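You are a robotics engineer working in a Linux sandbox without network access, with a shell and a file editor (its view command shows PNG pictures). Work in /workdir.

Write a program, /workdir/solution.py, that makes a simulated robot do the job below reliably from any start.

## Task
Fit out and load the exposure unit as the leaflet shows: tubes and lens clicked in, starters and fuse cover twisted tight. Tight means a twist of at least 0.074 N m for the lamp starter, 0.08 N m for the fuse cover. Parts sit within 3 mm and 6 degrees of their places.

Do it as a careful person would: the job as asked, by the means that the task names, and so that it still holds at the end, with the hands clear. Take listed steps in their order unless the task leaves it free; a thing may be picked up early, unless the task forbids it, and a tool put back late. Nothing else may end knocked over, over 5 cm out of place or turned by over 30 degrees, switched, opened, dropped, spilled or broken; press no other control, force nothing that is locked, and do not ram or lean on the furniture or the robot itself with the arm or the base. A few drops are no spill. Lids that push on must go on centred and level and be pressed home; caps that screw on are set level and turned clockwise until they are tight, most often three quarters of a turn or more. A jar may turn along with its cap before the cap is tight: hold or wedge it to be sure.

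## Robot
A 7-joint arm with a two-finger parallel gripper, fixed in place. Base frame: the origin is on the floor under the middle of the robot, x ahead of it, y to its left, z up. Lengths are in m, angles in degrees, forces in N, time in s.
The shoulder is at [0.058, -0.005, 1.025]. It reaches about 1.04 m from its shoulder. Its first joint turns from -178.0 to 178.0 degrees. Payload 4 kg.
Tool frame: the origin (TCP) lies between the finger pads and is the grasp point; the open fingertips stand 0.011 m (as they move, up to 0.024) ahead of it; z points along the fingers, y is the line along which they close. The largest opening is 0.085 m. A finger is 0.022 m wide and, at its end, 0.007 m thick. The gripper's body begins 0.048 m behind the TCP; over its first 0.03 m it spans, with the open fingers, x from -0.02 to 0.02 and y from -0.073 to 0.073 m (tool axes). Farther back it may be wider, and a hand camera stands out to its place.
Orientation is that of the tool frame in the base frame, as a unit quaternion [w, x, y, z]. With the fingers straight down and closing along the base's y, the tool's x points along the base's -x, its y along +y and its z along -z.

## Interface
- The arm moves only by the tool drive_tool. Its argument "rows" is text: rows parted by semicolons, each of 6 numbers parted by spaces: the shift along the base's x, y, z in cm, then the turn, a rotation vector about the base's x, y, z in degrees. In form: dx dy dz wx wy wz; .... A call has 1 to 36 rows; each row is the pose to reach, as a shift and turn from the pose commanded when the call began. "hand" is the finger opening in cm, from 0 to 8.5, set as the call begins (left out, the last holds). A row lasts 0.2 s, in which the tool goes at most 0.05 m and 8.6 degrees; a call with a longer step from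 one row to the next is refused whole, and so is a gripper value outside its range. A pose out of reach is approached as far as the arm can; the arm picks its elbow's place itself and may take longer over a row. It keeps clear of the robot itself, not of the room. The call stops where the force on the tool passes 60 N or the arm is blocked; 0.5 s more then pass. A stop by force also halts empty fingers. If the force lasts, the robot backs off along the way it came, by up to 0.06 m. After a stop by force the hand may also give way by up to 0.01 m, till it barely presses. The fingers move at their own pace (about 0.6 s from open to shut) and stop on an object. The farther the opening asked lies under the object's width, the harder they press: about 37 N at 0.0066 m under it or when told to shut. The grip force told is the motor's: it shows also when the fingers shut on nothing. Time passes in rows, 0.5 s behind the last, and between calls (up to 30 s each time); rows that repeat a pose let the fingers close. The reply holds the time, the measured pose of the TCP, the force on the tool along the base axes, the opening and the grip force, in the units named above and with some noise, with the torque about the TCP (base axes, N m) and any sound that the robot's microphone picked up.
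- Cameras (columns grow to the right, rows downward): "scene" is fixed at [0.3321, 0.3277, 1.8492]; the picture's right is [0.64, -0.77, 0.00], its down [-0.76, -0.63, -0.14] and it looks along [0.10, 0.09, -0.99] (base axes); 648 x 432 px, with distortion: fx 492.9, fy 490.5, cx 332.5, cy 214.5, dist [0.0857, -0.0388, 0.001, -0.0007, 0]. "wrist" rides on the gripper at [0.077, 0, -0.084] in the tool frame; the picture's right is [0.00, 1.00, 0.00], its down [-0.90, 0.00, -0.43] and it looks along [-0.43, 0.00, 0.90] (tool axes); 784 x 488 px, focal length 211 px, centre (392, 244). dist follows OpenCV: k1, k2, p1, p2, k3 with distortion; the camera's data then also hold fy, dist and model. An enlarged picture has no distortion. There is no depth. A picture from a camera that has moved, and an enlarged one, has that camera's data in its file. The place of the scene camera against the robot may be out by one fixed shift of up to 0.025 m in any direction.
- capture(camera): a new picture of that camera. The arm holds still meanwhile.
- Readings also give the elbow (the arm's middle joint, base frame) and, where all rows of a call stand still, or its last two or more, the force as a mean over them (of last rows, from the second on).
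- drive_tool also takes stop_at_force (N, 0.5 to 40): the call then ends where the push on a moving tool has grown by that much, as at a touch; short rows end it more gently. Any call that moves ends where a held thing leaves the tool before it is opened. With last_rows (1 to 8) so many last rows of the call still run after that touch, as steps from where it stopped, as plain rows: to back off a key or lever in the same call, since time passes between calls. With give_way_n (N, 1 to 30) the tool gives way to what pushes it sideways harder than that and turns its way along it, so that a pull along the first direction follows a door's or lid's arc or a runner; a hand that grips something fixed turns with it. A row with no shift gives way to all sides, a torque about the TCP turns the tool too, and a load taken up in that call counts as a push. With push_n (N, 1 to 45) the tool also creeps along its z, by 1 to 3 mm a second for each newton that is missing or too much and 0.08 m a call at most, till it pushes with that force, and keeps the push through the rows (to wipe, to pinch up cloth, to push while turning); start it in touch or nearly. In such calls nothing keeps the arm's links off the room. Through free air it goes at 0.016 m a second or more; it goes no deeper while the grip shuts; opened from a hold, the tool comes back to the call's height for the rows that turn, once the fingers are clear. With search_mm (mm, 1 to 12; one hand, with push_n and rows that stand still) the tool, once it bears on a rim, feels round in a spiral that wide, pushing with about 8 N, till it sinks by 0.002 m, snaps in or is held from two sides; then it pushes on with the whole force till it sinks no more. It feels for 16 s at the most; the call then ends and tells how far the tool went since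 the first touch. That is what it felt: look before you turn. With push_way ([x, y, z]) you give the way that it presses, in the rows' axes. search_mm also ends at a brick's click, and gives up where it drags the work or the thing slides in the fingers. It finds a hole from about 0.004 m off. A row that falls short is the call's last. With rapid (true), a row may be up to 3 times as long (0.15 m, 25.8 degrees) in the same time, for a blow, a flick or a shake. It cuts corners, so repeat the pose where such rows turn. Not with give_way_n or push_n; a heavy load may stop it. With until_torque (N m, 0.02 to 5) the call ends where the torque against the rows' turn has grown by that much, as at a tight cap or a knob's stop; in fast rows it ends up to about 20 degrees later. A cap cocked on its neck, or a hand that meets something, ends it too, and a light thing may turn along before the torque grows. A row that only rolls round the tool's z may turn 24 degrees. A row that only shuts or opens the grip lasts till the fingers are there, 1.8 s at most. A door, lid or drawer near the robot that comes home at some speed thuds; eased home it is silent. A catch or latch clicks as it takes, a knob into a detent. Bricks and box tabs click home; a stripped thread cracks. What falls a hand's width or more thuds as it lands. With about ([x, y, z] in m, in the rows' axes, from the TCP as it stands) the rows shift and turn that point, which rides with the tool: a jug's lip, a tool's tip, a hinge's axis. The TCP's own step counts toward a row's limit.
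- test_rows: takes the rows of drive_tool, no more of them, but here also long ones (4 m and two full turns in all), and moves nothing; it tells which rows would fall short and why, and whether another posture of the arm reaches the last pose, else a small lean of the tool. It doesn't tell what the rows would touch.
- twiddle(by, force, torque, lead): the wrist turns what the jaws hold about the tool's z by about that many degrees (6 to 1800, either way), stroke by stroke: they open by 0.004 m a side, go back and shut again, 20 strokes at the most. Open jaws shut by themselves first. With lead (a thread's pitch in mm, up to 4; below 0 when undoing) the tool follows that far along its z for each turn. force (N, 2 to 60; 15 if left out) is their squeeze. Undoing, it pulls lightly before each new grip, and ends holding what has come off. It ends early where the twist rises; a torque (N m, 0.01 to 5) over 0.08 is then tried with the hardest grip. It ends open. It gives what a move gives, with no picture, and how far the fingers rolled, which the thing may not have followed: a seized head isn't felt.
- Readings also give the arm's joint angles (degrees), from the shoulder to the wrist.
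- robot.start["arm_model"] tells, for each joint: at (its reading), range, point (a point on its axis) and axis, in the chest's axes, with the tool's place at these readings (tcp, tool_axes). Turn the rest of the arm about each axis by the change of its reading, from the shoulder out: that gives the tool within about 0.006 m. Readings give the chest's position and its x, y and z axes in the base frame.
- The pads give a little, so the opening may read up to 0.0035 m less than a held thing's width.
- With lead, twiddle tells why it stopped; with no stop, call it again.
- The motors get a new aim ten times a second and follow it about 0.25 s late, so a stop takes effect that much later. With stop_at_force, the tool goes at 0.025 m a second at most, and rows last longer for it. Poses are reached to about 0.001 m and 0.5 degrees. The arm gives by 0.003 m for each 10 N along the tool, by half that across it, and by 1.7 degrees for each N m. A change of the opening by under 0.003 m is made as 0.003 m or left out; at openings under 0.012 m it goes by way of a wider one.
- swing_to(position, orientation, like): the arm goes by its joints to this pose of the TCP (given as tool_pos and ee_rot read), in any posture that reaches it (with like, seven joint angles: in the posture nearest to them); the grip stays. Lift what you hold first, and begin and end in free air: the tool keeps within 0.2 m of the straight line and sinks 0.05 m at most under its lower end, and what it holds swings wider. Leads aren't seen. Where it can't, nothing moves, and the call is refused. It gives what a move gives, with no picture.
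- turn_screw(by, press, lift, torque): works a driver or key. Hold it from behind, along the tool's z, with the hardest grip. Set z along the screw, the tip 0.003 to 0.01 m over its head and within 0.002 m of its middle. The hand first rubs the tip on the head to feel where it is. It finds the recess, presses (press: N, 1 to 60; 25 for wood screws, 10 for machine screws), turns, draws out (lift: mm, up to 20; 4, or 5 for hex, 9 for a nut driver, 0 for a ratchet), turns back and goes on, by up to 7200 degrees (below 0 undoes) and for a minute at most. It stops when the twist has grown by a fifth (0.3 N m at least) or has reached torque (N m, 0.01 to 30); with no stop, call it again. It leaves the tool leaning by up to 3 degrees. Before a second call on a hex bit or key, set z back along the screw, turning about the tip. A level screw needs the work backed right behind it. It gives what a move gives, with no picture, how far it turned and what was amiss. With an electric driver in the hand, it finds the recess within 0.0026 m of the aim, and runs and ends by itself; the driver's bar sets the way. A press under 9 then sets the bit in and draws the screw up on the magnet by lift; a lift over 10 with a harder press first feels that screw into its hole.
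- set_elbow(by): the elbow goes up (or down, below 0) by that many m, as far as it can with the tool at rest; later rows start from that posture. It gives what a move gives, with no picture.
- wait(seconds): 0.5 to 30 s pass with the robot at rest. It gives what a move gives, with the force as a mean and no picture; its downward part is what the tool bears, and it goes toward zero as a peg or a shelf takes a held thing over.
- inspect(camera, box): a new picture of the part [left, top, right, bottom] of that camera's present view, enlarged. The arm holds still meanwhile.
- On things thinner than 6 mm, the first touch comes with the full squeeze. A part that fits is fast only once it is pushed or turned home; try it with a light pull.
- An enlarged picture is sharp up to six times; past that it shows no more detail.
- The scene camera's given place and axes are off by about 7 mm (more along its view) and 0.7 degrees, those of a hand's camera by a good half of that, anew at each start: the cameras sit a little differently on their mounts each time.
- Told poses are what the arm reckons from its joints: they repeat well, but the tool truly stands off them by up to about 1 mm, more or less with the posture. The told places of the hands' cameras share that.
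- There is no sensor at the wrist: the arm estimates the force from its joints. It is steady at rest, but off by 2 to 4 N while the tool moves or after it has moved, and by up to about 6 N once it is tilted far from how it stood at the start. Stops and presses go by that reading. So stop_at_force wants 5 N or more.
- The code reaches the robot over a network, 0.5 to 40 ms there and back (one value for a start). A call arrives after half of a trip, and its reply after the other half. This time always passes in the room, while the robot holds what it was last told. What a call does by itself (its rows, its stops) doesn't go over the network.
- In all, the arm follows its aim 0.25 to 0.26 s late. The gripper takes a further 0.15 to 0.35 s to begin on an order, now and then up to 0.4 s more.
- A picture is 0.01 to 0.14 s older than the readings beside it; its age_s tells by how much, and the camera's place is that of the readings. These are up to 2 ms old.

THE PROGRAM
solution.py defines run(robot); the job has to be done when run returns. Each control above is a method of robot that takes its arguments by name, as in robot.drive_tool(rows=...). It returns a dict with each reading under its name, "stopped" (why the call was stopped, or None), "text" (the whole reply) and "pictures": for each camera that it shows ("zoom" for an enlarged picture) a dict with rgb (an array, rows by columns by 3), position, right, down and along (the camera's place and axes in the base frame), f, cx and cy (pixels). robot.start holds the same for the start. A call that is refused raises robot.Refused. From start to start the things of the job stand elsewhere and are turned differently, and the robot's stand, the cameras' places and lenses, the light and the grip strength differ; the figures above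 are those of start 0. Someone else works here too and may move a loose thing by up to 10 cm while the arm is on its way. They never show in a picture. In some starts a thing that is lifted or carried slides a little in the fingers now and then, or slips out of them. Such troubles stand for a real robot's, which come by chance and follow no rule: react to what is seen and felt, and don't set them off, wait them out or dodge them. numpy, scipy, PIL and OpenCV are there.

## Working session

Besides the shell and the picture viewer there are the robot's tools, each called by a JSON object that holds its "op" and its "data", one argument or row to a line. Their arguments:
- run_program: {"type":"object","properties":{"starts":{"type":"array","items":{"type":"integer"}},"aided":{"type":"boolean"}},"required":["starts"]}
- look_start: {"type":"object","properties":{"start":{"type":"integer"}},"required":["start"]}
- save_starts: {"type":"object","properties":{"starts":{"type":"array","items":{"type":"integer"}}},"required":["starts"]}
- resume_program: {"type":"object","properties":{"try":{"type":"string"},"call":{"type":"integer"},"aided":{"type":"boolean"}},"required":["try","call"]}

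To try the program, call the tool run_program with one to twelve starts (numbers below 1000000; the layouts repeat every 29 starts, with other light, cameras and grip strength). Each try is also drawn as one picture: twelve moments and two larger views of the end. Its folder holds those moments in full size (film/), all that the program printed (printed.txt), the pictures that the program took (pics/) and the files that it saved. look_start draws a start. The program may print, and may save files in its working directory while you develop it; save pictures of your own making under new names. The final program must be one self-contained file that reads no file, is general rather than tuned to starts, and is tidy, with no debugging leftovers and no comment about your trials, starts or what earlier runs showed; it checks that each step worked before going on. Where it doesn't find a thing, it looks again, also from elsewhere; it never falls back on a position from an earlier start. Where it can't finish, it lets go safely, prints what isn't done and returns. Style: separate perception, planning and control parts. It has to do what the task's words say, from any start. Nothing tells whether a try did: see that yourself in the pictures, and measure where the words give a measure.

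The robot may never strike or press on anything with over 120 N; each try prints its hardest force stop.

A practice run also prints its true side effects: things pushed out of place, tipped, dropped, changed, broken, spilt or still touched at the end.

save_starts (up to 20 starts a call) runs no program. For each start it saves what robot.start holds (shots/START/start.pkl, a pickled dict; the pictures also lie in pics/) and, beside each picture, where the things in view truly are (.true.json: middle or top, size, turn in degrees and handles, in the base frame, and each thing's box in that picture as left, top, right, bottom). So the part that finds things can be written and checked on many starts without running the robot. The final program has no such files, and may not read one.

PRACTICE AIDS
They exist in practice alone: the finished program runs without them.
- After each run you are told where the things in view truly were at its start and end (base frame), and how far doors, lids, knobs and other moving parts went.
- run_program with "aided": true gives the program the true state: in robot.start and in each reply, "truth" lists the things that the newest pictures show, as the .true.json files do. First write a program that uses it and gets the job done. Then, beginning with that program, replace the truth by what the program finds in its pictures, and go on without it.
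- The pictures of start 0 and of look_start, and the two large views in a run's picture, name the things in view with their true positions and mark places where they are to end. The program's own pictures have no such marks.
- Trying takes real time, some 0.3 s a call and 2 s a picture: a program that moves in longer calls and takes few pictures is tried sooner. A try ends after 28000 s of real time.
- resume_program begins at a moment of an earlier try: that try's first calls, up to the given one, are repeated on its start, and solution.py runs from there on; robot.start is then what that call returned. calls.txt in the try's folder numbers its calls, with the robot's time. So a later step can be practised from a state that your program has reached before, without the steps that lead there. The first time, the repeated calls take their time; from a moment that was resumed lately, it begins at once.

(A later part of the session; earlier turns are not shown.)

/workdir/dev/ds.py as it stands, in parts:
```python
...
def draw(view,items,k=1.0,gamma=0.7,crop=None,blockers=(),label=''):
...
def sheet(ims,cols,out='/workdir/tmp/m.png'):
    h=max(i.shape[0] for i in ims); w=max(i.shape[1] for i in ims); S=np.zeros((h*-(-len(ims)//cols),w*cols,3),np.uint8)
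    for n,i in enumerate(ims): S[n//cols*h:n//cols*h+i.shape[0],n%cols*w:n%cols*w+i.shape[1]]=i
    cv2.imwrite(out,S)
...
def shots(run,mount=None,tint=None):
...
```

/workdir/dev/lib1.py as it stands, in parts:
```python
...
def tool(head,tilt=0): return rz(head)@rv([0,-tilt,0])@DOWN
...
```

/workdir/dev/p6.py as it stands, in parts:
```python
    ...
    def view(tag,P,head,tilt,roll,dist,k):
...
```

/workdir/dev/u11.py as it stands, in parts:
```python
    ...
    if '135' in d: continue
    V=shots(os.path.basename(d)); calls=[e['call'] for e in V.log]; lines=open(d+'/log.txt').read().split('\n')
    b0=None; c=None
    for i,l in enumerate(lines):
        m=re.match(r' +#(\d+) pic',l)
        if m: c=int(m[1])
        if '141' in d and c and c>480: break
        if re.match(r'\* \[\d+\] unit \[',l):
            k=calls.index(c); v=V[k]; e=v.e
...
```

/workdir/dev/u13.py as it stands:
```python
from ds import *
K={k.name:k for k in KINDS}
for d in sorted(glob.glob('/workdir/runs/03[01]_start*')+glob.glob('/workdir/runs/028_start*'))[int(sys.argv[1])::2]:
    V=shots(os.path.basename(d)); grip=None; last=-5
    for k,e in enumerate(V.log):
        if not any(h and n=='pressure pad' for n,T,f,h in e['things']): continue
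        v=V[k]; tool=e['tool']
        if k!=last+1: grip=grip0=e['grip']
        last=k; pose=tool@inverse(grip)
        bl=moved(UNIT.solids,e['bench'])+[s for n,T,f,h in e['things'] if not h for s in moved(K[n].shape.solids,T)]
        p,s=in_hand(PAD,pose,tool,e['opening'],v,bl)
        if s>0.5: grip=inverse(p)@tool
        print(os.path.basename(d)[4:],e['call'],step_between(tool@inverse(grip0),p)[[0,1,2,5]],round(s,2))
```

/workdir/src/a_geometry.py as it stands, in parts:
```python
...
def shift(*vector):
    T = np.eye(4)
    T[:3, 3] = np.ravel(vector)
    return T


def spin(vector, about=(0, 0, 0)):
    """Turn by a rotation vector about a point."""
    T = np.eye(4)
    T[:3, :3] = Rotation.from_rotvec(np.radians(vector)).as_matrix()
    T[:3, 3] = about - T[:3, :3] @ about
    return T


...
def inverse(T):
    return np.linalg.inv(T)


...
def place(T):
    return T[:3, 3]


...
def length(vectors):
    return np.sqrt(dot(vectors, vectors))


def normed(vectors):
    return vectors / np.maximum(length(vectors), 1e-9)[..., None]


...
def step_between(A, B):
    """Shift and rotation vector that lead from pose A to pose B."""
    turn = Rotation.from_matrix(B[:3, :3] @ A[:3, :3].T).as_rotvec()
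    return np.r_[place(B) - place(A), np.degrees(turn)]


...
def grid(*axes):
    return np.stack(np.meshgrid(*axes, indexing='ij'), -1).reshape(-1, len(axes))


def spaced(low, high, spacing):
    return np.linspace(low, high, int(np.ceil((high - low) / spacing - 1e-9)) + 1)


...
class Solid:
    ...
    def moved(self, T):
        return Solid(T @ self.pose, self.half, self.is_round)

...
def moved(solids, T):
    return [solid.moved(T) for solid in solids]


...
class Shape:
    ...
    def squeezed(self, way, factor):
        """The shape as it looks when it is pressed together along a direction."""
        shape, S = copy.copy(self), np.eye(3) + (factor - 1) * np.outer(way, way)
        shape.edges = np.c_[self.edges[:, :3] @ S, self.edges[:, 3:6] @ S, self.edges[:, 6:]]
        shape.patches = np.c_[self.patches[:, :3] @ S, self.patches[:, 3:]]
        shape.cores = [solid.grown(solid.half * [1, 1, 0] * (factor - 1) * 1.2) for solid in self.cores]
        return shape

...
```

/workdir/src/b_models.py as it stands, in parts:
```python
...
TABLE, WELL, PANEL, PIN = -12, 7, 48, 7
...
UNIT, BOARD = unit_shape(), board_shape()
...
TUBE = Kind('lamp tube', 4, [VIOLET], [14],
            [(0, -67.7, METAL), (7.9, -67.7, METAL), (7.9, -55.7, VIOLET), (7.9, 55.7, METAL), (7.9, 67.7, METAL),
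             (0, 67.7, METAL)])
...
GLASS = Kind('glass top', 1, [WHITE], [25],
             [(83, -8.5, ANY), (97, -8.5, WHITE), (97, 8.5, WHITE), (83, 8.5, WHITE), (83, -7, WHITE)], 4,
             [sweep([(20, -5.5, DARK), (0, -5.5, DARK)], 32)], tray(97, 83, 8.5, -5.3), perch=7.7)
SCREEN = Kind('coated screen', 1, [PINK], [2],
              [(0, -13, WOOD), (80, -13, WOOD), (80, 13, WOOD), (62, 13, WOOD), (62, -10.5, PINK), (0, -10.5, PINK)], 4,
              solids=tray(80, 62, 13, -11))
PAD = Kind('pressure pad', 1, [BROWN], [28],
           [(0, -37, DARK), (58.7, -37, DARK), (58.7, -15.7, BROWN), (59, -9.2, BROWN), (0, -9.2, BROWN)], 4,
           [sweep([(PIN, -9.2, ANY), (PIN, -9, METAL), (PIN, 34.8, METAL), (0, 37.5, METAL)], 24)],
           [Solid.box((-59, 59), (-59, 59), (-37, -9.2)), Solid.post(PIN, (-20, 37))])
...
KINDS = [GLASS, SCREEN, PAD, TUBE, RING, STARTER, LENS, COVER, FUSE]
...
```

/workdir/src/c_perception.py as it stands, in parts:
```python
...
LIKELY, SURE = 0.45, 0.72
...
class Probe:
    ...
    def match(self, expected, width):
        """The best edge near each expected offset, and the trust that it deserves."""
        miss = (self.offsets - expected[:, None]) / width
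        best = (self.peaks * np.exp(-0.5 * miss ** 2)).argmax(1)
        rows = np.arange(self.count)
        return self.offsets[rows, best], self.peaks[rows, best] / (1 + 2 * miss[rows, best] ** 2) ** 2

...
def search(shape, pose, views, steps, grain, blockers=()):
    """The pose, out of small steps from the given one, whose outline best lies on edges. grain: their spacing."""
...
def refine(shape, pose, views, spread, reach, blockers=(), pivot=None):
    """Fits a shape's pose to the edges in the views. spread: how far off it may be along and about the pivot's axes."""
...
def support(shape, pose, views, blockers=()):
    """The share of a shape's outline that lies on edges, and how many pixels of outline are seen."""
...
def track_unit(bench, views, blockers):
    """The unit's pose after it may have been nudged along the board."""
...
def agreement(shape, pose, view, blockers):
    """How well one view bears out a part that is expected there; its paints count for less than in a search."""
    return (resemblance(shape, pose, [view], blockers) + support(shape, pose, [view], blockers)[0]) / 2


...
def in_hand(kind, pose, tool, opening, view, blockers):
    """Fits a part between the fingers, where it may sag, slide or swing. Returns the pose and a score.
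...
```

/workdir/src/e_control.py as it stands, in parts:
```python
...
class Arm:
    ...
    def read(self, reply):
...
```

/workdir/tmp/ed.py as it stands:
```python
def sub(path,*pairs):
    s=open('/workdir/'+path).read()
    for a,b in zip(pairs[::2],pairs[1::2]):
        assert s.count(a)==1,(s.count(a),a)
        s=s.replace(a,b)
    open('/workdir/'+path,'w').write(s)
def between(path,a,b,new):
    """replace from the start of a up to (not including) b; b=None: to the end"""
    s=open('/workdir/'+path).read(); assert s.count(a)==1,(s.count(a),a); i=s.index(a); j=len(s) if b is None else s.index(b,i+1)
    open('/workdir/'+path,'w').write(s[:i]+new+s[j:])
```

View /workdir/tmp/m.png

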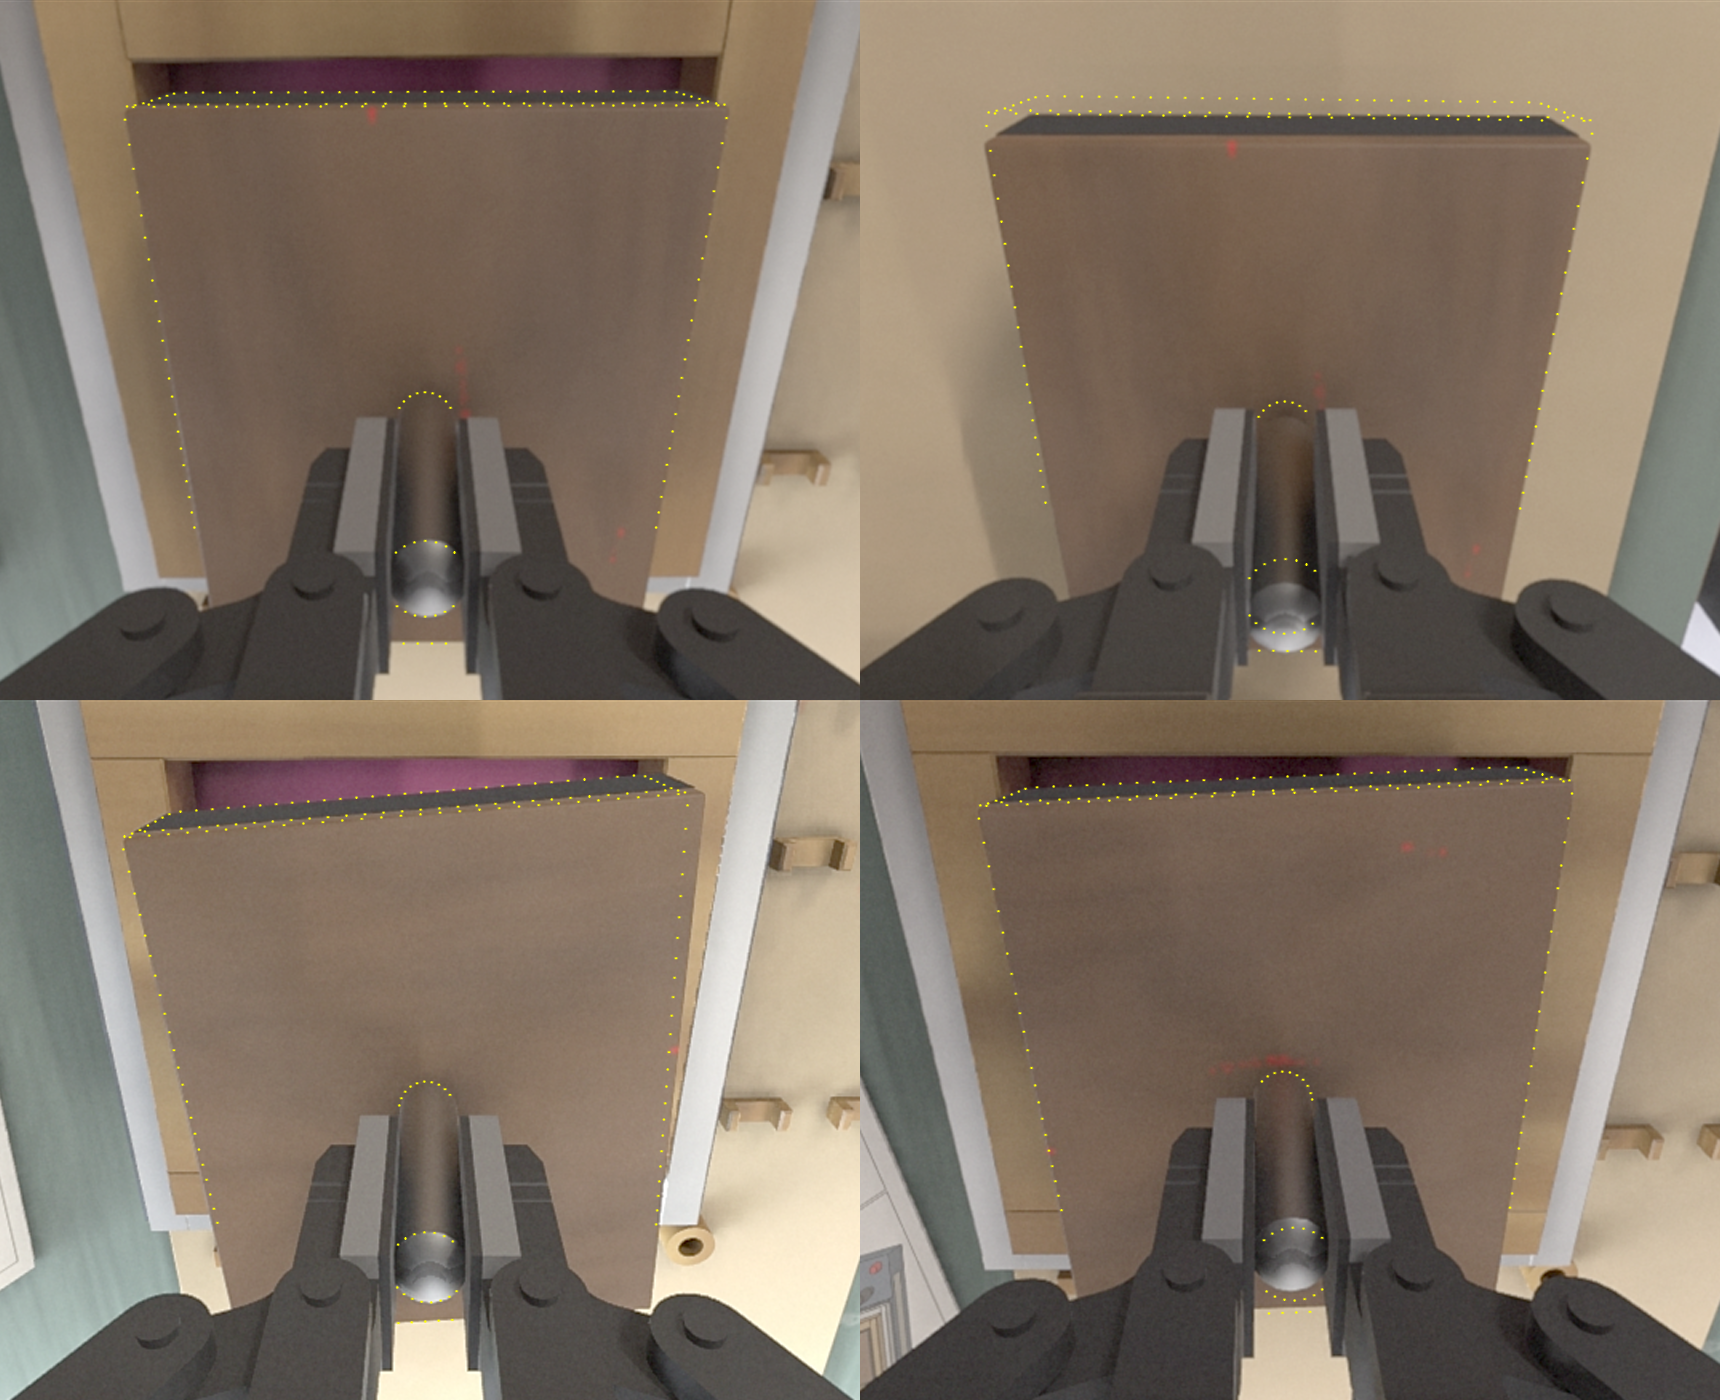

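```bash
cd /workdir/tmp; cat > e50.py <<'E'
from ed import *
between('src/c_perception.py','def in_hand(','    sight = normed(place(pose) - view.eye)\n    vague = np.clip','''def in_hand(kind, pose, tool, opening, view, blockers):
    """Fits a part between the fingers, where it may sag, slide or swing. Returns the pose and a score.

    The pad looks squashed in the grip, and turns about its pin instead of swinging.
    """
    twist, pads = min(np.degrees(2 / kind.shape.radius), 3), tool @ shift(15 * Z)
    sags = spaced(-5, 5, 0.5) if kind in (GLASS, SCREEN) else [0]
    down = normed(np.cross(tool[:3, 1], np.cross(tool[:3, 1], Z)))
    slides = [down * far + np.cross(tool[:3, 1], down) * off for far, off in grid(*[spaced(-15, 15, 1.5)] * 2)
              if far >= 0 and abs(off) <= 3 + 0.7 * far * (not kind.square)]

    def fit(look, swing=None):
        hinge = pose[:3, 2] if kind is PAD else tool[:3, 1]
        has_slid, start = swing is not None, spin(hinge * (swing or 0), place(pads)) @ pose
        shape = kind.shape.squeezed(tool[:3, 1] @ start[:3, :3], look) if kind is PAD else kind.shape
        steps = [step_between(start, spin(tool[:3, 0] * sag, place(pads)) @ start) for sag in sags]
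        steps = np.array([step + np.r_[slide, 0, 0, 0] for step in steps for slide in slides] if has_slid else steps)
        play = 2 if has_slid else 0.1 if kind.square else 1
        sway = twist if kind in (TUBE, GLASS, SCREEN) else 0.02 if kind is PAD else 1 if has_slid else 0.4
        found = refine(shape, search(shape, start, [view], steps, 1.5, blockers), [view],
                       (play, min(play, 0.7), play, sway / 2, 2 * sway, twist), 2.5, blockers, pads)
        score = agreement(shape, found, view, blockers)
        return score - (0.1 if kind.square else 0.06) * has_slid, score, found

    looks = opening / (2 * PIN) + spaced(-0.01, 0.03, 0.01) if kind is PAD else [1]
    fits = [fit(look) for look in looks]
    for swing in np.array([0, 1, -1, 2, -2, 3, -3, 4, -4]) * 3 * twist:
        if max(each[0] for each in fits) < SURE + 0.04:
            fits += [fit(look, swing) for look in looks[::2]]
    _, score, found = max(fits, key=lambda each: each[0])
''')
E
python e50.py; cd ../dev; export OMP_NUM_THREADS=1 OPENBLAS_NUM_THREADS=1; python u13.py 0 > ../tmp/o0 2>&1 & sleep 2; python u13.py 1 > ../tmp/o1 2>&1; wait; cat ../tmp/o0 ../tmp/o1 | sort -k1,1 -k2n | sed -E 's/ +/ /g' | paste - - 
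cat > u14.py <<'E'
"""check_unit views with the present tracker, against the calibrated bench"""
from ds import *
import re
K={k.name:k for k in KINDS}
R=[]
for d in sorted(glob.glob('/workdir/runs/03[01]_start*')+glob.glob('/workdir/runs/028_start*'))[int(sys.argv[1])::2]:
    if '135' in d or '141' in d: continue
    V=shots(os.path.basename(d)); calls=[e['call'] for e in V.log]; lines=open(d+'/log.txt').read().split('\n')
    b0=None; c=None
    for i,l in enumerate(lines):
        m=re.match(r' +#(\d+) pic',l)
        if m: c=int(m[1])
        if b0 is None and re.match(r'\* \[\d+\] unit \[',l): b0=V.log[calls.index(c)]['bench']
        if re.match(r'\* \[\d+\] unit checked',l) and b0 is not None:
            k=calls.index(c); vs=[V[k-1],V[k]]; e=vs[1].e
            parts=[s for n,T,f,h in e['things'] for s in moved(K[n].shape.solids,T)]
            T=track_unit(e['bench'],vs,parts); st=step_between(b0,T)[[0,1,5]]; R.append([*st,support(UNIT,T,vs,parts)[0]])
            if length(st[:2])>1.0 or R[-1][3]<0.6: print(os.path.basename(d),c,np.array(R[-1]),l[:60])
R=np.array(R); print(len(R),np.sqrt((R**2).mean(0)),R[:,3].min())
E
python u14.py 0 > ../tmp/o0 2>&1 & sleep 2; python u14.py 1 > ../tmp/o1 2>&1; wait; cat ../tmp/o0 ../tmp/o1
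```

```text
start116 662 [0.02 0.13 0. 0.4 ] 0.8	start116 664 [ 0.02 0.24 -0.02 0.54] 0.83
start117 571 [-0.67 -0.38 -1.04 0.16] 0.87	start117 573 [-0.73 -0.47 -1.03 0.08] 0.7
start118 589 [-0.23 0.07 0.03 -0.45] 0.75	start118 591 [-0.35 0.08 0.07 -0.19] 0.74
start119 557 [-0.1 0.03 0.01 -0.47] 0.86	start119 559 [-0.04 -0.14 0. -0.37] 0.74
start120 538 [-0.14 0.07 0.02 0.25] 0.87	start120 540 [-0.21 0.13 0.05 0.24] 0.79
start121 575 [-0.2 -0.22 0.02 0.28] 0.86	start121 577 [-0.24 -0.31 -0.03 0.2 ] 0.85
start122 590 [ 0.07 0.05 -0.03 -0.14] 0.89	start122 592 [ 0.14 0.18 -0.1 -0.07] 0.86
start123 480 [-0. 0.22 0.02 0.03] 0.87	start123 482 [ 0.05 0.38 0.04 -0.06] 0.85
start124 634 [-0.15 0.03 0.02 0.42] 0.79	start124 636 [-0.17 0.05 0.02 0.53] 0.75
start125 529 [-0.09 0.26 0.05 -0.29] 0.78	start125 531 [-0.18 0.25 0.12 -0.33] 0.8
start126 555 [ 0.2 -0.04 -0.05 0.8 ] 0.81	start126 557 [ 0.26 -0.07 -0.08 0.51] 0.82
start127 584 [ 0.06 -0.18 -0.03 -0.05] 0.77	start127 586 [ 0.11 -0.34 -0.04 0.06] 0.76
start127 609 [-1.76 1.54 0.51 -0.88] 0.48	start127 611 [-1.88 -1.91 -3.06 -0.86] 0.43
start127 613 [-1.89 -1.86 -0.07 -0.9 ] 0.45	start127 681 [ 0.11 -0.18 -0.05 -0.26] 0.71
start127 683 [ 0.19 0.1 -0.07 0.05] 0.73	start127 685 [ 0.14 0.16 -0.02 0.03] 0.76
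start128 507 [ 0.02 0.08 -0.1 0.12] 0.94	start128 509 [-0.11 0.09 -0.08 0.14] 0.84
start130 598 [-0.95 -0.05 -0.22 0.05] 0.75	start130 600 [-0.27 0.19 -0.1 0.18] 0.76
start131 566 [-0.68 -0.28 -1.3 3.33] 0.74	start131 568 [-0.73 -0.09 -1.33 3.56] 0.69
start132 499 [ 0.23 0.27 -0.03 0.69] 0.75	start132 501 [ 0.29 0.41 -0.02 0.37] 0.87
start133 582 [ 0.13 0. -0.03 -0.02] 0.82	start133 584 [ 0.24 -0.07 -0.08 -0.22] 0.71
start134 582 [-0.41 -0.52 -0.75 0.11] 0.84	start134 584 [-0.39 -0.6 -0.76 0.05] 0.77
start136 534 [-0.07 0.18 0.06 0.35] 0.73	start136 536 [-0.09 0.33 0.07 -0.01] 0.73
start137 539 [-0.15 0.14 -4.53 -2.37] 0.69	start137 541 [ 0.49 0.34 -3.41 -2.44] 0.69
start137 543 [-0.01 -0.82 -1.81 -2.51] 0.69	start137 545 [ 0. -1.04 -1.85 -2.42] 0.61
start137 568 [ 0.05 -0.03 -0.07 0.21] 0.71	start137 570 [ 0.02 0.1 -0.03 0.08] 0.6
start137 593 [ 0.14 1.29 -5.03 2.55] 0.63	start137 595 [ 0.26 0.84 -5.13 2.87] 0.62
start137 597 [ 0.19 0.49 -5.14 2.58] 0.62	start137 599 [ 0.11 0.52 -5.14 2.8 ] 0.55
start138 575 [ 0.05 -0.12 -0.07 0.04] 0.81	start138 577 [ 0.1 -0.11 -0.05 -0.15] 0.78
start139 626 [ 0.01 -0.06 0.05 0.26] 0.71	start139 628 [-0.03 -0.13 0.09 0.27] 0.69
start140 543 [-0.02 -0.01 0.01 0.26] 0.74	start140 545 [ 0.11 -0.18 -2.28 2.33] 0.73
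start142 560 [-0.17 0.06 0.03 -0.39] 0.72	start142 562 [-0.26 0.03 0.07 -0.3 ] 0.75
start143 514 [-0. -0.06 -0. -0.15] 0.72	start143 516 [ 0.1 0.01 -0.05 -0.14] 0.75
start144 538 [-0.1 0.02 -0.01 -0.43] 0.7	start144 540 [-0.23 -0. 0. -0.51] 0.69
start145 574 [ 0.66 0.18 0.76 -0.22] 0.88	start145 576 [ 0.64 0.22 0.72 -0.12] 0.8
start158 592 [-0.25 -0.22 -3.68 4.08] 0.83	start158 594 [-0.32 -0.02 -3.66 4.2 ] 0.8
start164 566 [-0.02 0.07 -0.07 0.45] 0.77	start164 568 [-0.04 0.14 -0.06 0.34] 0.77
028_start116 512 [ 1.02 -0.05 -0.09  0.82] * [60] unit checked [ 0.53 -0.31  0.07] 0.82 1
028_start116 623 [ 0.49  0.92 -0.49  0.73] * [75] unit checked [-0.25  0.   -0.01] 0.81 1
028_start116 727 [ 1.    0.44 -0.23  0.87] * [81] unit checked [ 0.05  0.47 -0.14] 0.87 1
028_start118 627 [ 0.8   0.63 -0.24  0.8 ] * [63] unit checked [ 0.12  0.33 -0.05] 0.80 1
028_start118 653 [ 0.85  0.66 -0.23  0.77] * [64] unit checked [-0.21  0.21 -0.04] 0.77 1
028_start131 503 [ 1.11  0.2  -0.16  0.74] * [45] unit checked [ 0.58  0.01 -0.17] 0.74 1
028_start131 606 [ 1.01  0.11 -0.18  0.79] * [54] unit checked [ 0.23 -0.29 -0.08] 0.79 1
031_start136 470 [ 0.91 -0.54 -0.24  0.71] * [59] unit checked [ 0.37 -0.52  0.15] 0.70 1
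031_start136 496 [ 1.12  0.14 -0.41  0.74] * [62] unit checked [-0.27  1.2  -0.19] 0.74 1
031_start136 521 [ 1.06 -0.16 -0.35  0.71] * [64] unit checked [ 0.49 -0.86  0.07] 0.74 1
031_start136 546 [ 1.39  0.22 -0.51  0.71] * [68] unit checked [ 0.34  0.35 -0.15] 0.71 1
031_start136 572 [ 1.34  0.2  -0.48  0.72] * [69] unit checked [-0.06 -0.01  0.02] 0.72 1
031_start136 597 [ 1.24 -0.11 -0.41  0.69] * [71] unit checked [-0.18 -0.21 -0.01] 0.71 1
031_start140 555 [ 0.56  1.07 -0.44  0.78] * [70] unit checked [ 0.4   0.27 -0.1 ] 0.80 1
031_start140 581 [ 0.72  1.15 -0.45  0.77] * [72] unit checked [ 0.23  0.22 -0.07] 0.78 1
031_start142 521 [ 0.32  1.13 -0.57  0.76] * [65] unit checked [ 0.15  1.04 -0.27] 0.76 1
031_start142 599 [ 0.95  0.39 -0.34  0.73] * [72] unit checked [-0.28  0.54 -0.17] 0.75 1
031_start142 617 [ 0.51  1.   -0.54  0.77] * [74] unit checked [ 0.11  0.15 -0.06] 0.77 1
031_start142 650 [ 0.99  2.03 -0.95  0.75] * [76] unit checked [-0.01  0.33 -0.06] 0.77 1
031_start144 500 [ 0.21  1.14 -0.37  0.81] * [63] unit checked [-0.17  1.32 -0.21] 0.81 1
031_start144 576 [ 1.01  0.16 -0.27  0.8 ] * [71] unit checked [ 0.42 -0.07 -0.03] 0.81 1
105 [0.63 0.51 0.27 0.79] 0.6657728981654902
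028_start117 532 [ 0.06  1.71 -0.48  0.67] * [52] unit checked [ 0.08  1.14 -0.29] 0.78 1
028_start117 557 [ 0.16  1.68 -0.52  0.77] * [54] unit checked [ 0.02  0.06 -0.03] 0.79 1
028_start119 519 [ 0.89  0.47 -0.01  0.73] * [56] unit checked [ 0.43 -0.18  0.12] 0.74 1
028_start119 569 [ 1.12  0.32 -0.04  0.75] * [61] unit checked [ 0.37 -0.12 -0.  ] 0.76 1
028_start119 595 [ 0.89  0.58 -0.07  0.78] * [62] unit checked [-0.19 -0.06  0.07] 0.77 1
028_start119 620 [ 0.97  0.58 -0.04  0.75] * [64] unit checked [0.19 0.08 0.02] 0.75 1
028_start133 544 [ 1.15 -0.13 -0.2   0.79] * [50] unit checked [ 0.55  0.17 -0.07] 0.81 1
028_start133 569 [ 1.09 -0.45 -0.09  0.83] * [52] unit checked [-0.06 -0.43  0.08] 0.82 1
028_start133 595 [ 1.01 -0.46 -0.12  0.84] * [54] unit checked [-0.08  0.57 -0.05] 0.82 1
028_start133 621 [ 1.09 -0.29 -0.12  0.81] * [55] unit checked [ 0.09 -0.13  0.01] 0.81 1
028_start133 646 [ 1.21 -0.26 -0.25  0.83] * [57] unit checked [ 0.17 -0.03 -0.12] 0.83 1
030_start127 571 [-0.88  1.41 -0.11  0.74] * [63] unit checked [-1.24  1.16 -0.06] 0.73 1
030_start127 596 [ 2.   -1.23 -0.02  0.66] * [66] unit checked [ 2.98 -2.67  0.09] 0.70 1
030_start127 747 [-0.41  1.01 -0.05  0.73] * [77] unit checked [-1.01  0.65 -0.  ] 0.74 1
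030_start158 579 [-0.39  1.62 -0.29  0.76] * [55] unit checked [ 0.06  0.07 -0.11] 0.77 1
030_start158 604 [ 0.68  0.81 -0.32  0.78] * [57] unit checked [ 0.98 -0.68 -0.05] 0.80 1
030_start158 630 [ 0.85  1.1  -0.51  0.73] * [59] unit checked [ 0.16  0.34 -0.17] 0.73 1
031_start137 580 [ 0.98 -0.21 -0.16  0.7 ] * [74] unit checked [ 0.03 -0.04  0.01] 0.69 1
031_start139 588 [-0.49  0.96 -0.11  0.79] * [71] unit checked [-0.51  0.39  0.1 ] 0.79 1
031_start139 613 [-0.02  1.46 -0.27  0.74] * [73] unit checked [ 0.42  0.54 -0.15] 0.77 1
031_start139 638 [ 0.26  1.23 -0.4   0.77] * [77] unit checked [ 0.28 -0.18 -0.16] 0.75 1
031_start139 665 [ 0.58  0.86 -0.29  0.83] * [79] unit checked [ 0.28 -0.36  0.11] 0.83 1
031_start139 690 [ 0.26  1.17 -0.38  0.77] * [80] unit checked [-0.32  0.31 -0.08] 0.78 1
89 [0.62 0.62 0.18 0.76] 0.6198914838842513
```

```bash
cd /workdir/dev; cat > u15.py <<'E'
from ds import *
K={k.name:k for k in KINDS}
V=shots('030_start127'); calls=[e['call'] for e in V.log]; ims=[]
b0=V.log[30]['bench']
for c in (571,596):
    k=calls.index(c); vs=[V[k-1],V[k]]; e=vs[1].e
    parts=[s for n,T,f,h in e['things'] for s in moved(K[n].shape.solids,T)]
    print('prior',step_between(b0,e['bench']))
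    for span in (0,6,25):
        across = spaced(-span, span, max(span / 8, 1))
        start = search(UNIT, e['bench'], vs, grid(across, across, [0], [0], [0], across / 3), max(span / 8, 1), parts)
        for sp in ((2,2,.7,.1,.1,.7),(.7,.7,.4,.05,.05,.3)):
            found = refine(UNIT, start, vs, sp, 2 + span / 10, parts)
            print(c,span,step_between(b0,found),np.array(support(UNIT,found,vs,parts)))
    for v in vs:
        f=refine(UNIT,b0,[v],(1,1,.7,.1,.1,.3),1.5,parts); print('  single',step_between(b0,f),np.array(support(UNIT,f,[v],parts)),place(inverse(b0)@v.camera))
        ims.append(draw(v,[(UNIT,b0)],1.2,0.7,blockers=parts))
sheet(ims,2)
E
OMP_NUM_THREADS=1 python u15.py
```

```text
prior [ 0.04  0.3   0.01 -0.   -0.   -0.05]
571 0 [-1.19  1.46  0.44 -0.04 -0.04 -0.1 ] [   0.74 3865.67]
571 0 [-0.63  0.87  0.02 -0.01 -0.   -0.07] [   0.77 3885.37]
571 6 [-1.19  1.46  0.45 -0.04 -0.04 -0.1 ] [   0.74 3865.71]
571 6 [-1.05  1.31  0.23 -0.02 -0.02 -0.1 ] [   0.75 3864.14]
571 25 [-1.19  1.46  0.45 -0.04 -0.04 -0.1 ] [   0.74 3863.21]
571 25 [-1.12  1.39  0.21 -0.02 -0.02 -0.09] [   0.74 3854.5 ]
  single [-0.16  0.43 -0.47  0.    0.02 -0.04] [   0.82 1745.24] [-10.68 -90.28 309.97]
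  single [-1.18  1.2   0.77 -0.04 -0.04 -0.11] [   0.7  2131.96] [109.33 -89.12 310.12]
prior [-1.21  1.45  0.01 -0.   -0.   -0.11]
596 0 [-1.02  1.64 -0.51  0.    0.02 -0.07] [   0.55 3015.85]
596 0 [-0.92  1.59 -0.12 -0.    0.01 -0.09] [   0.58 3195.08]
596 6 [ 1.7  -1.18 -0.67  0.02  0.03 -0.01] [   0.67 3224.79]
596 6 [ 1.74 -1.21 -0.31  0.    0.01 -0.01] [   0.66 3215.24]
596 25 [ 1.7  -1.18 -0.67  0.02  0.03 -0.01] [   0.67 3224.73]
596 25 [ 1.74 -1.22 -0.32  0.    0.01 -0.02] [   0.66 3215.21]
  single [ 0.49 -0.06  0.26 -0.02  0.01 -0.04] [   0.75 1587.34] [-12.25 -90.41 310.57]
  single [ 0.44  0.28 -0.39 -0.    0.02 -0.02] [   0.6  1948.56] [108.46 -90.34 309.97]
```

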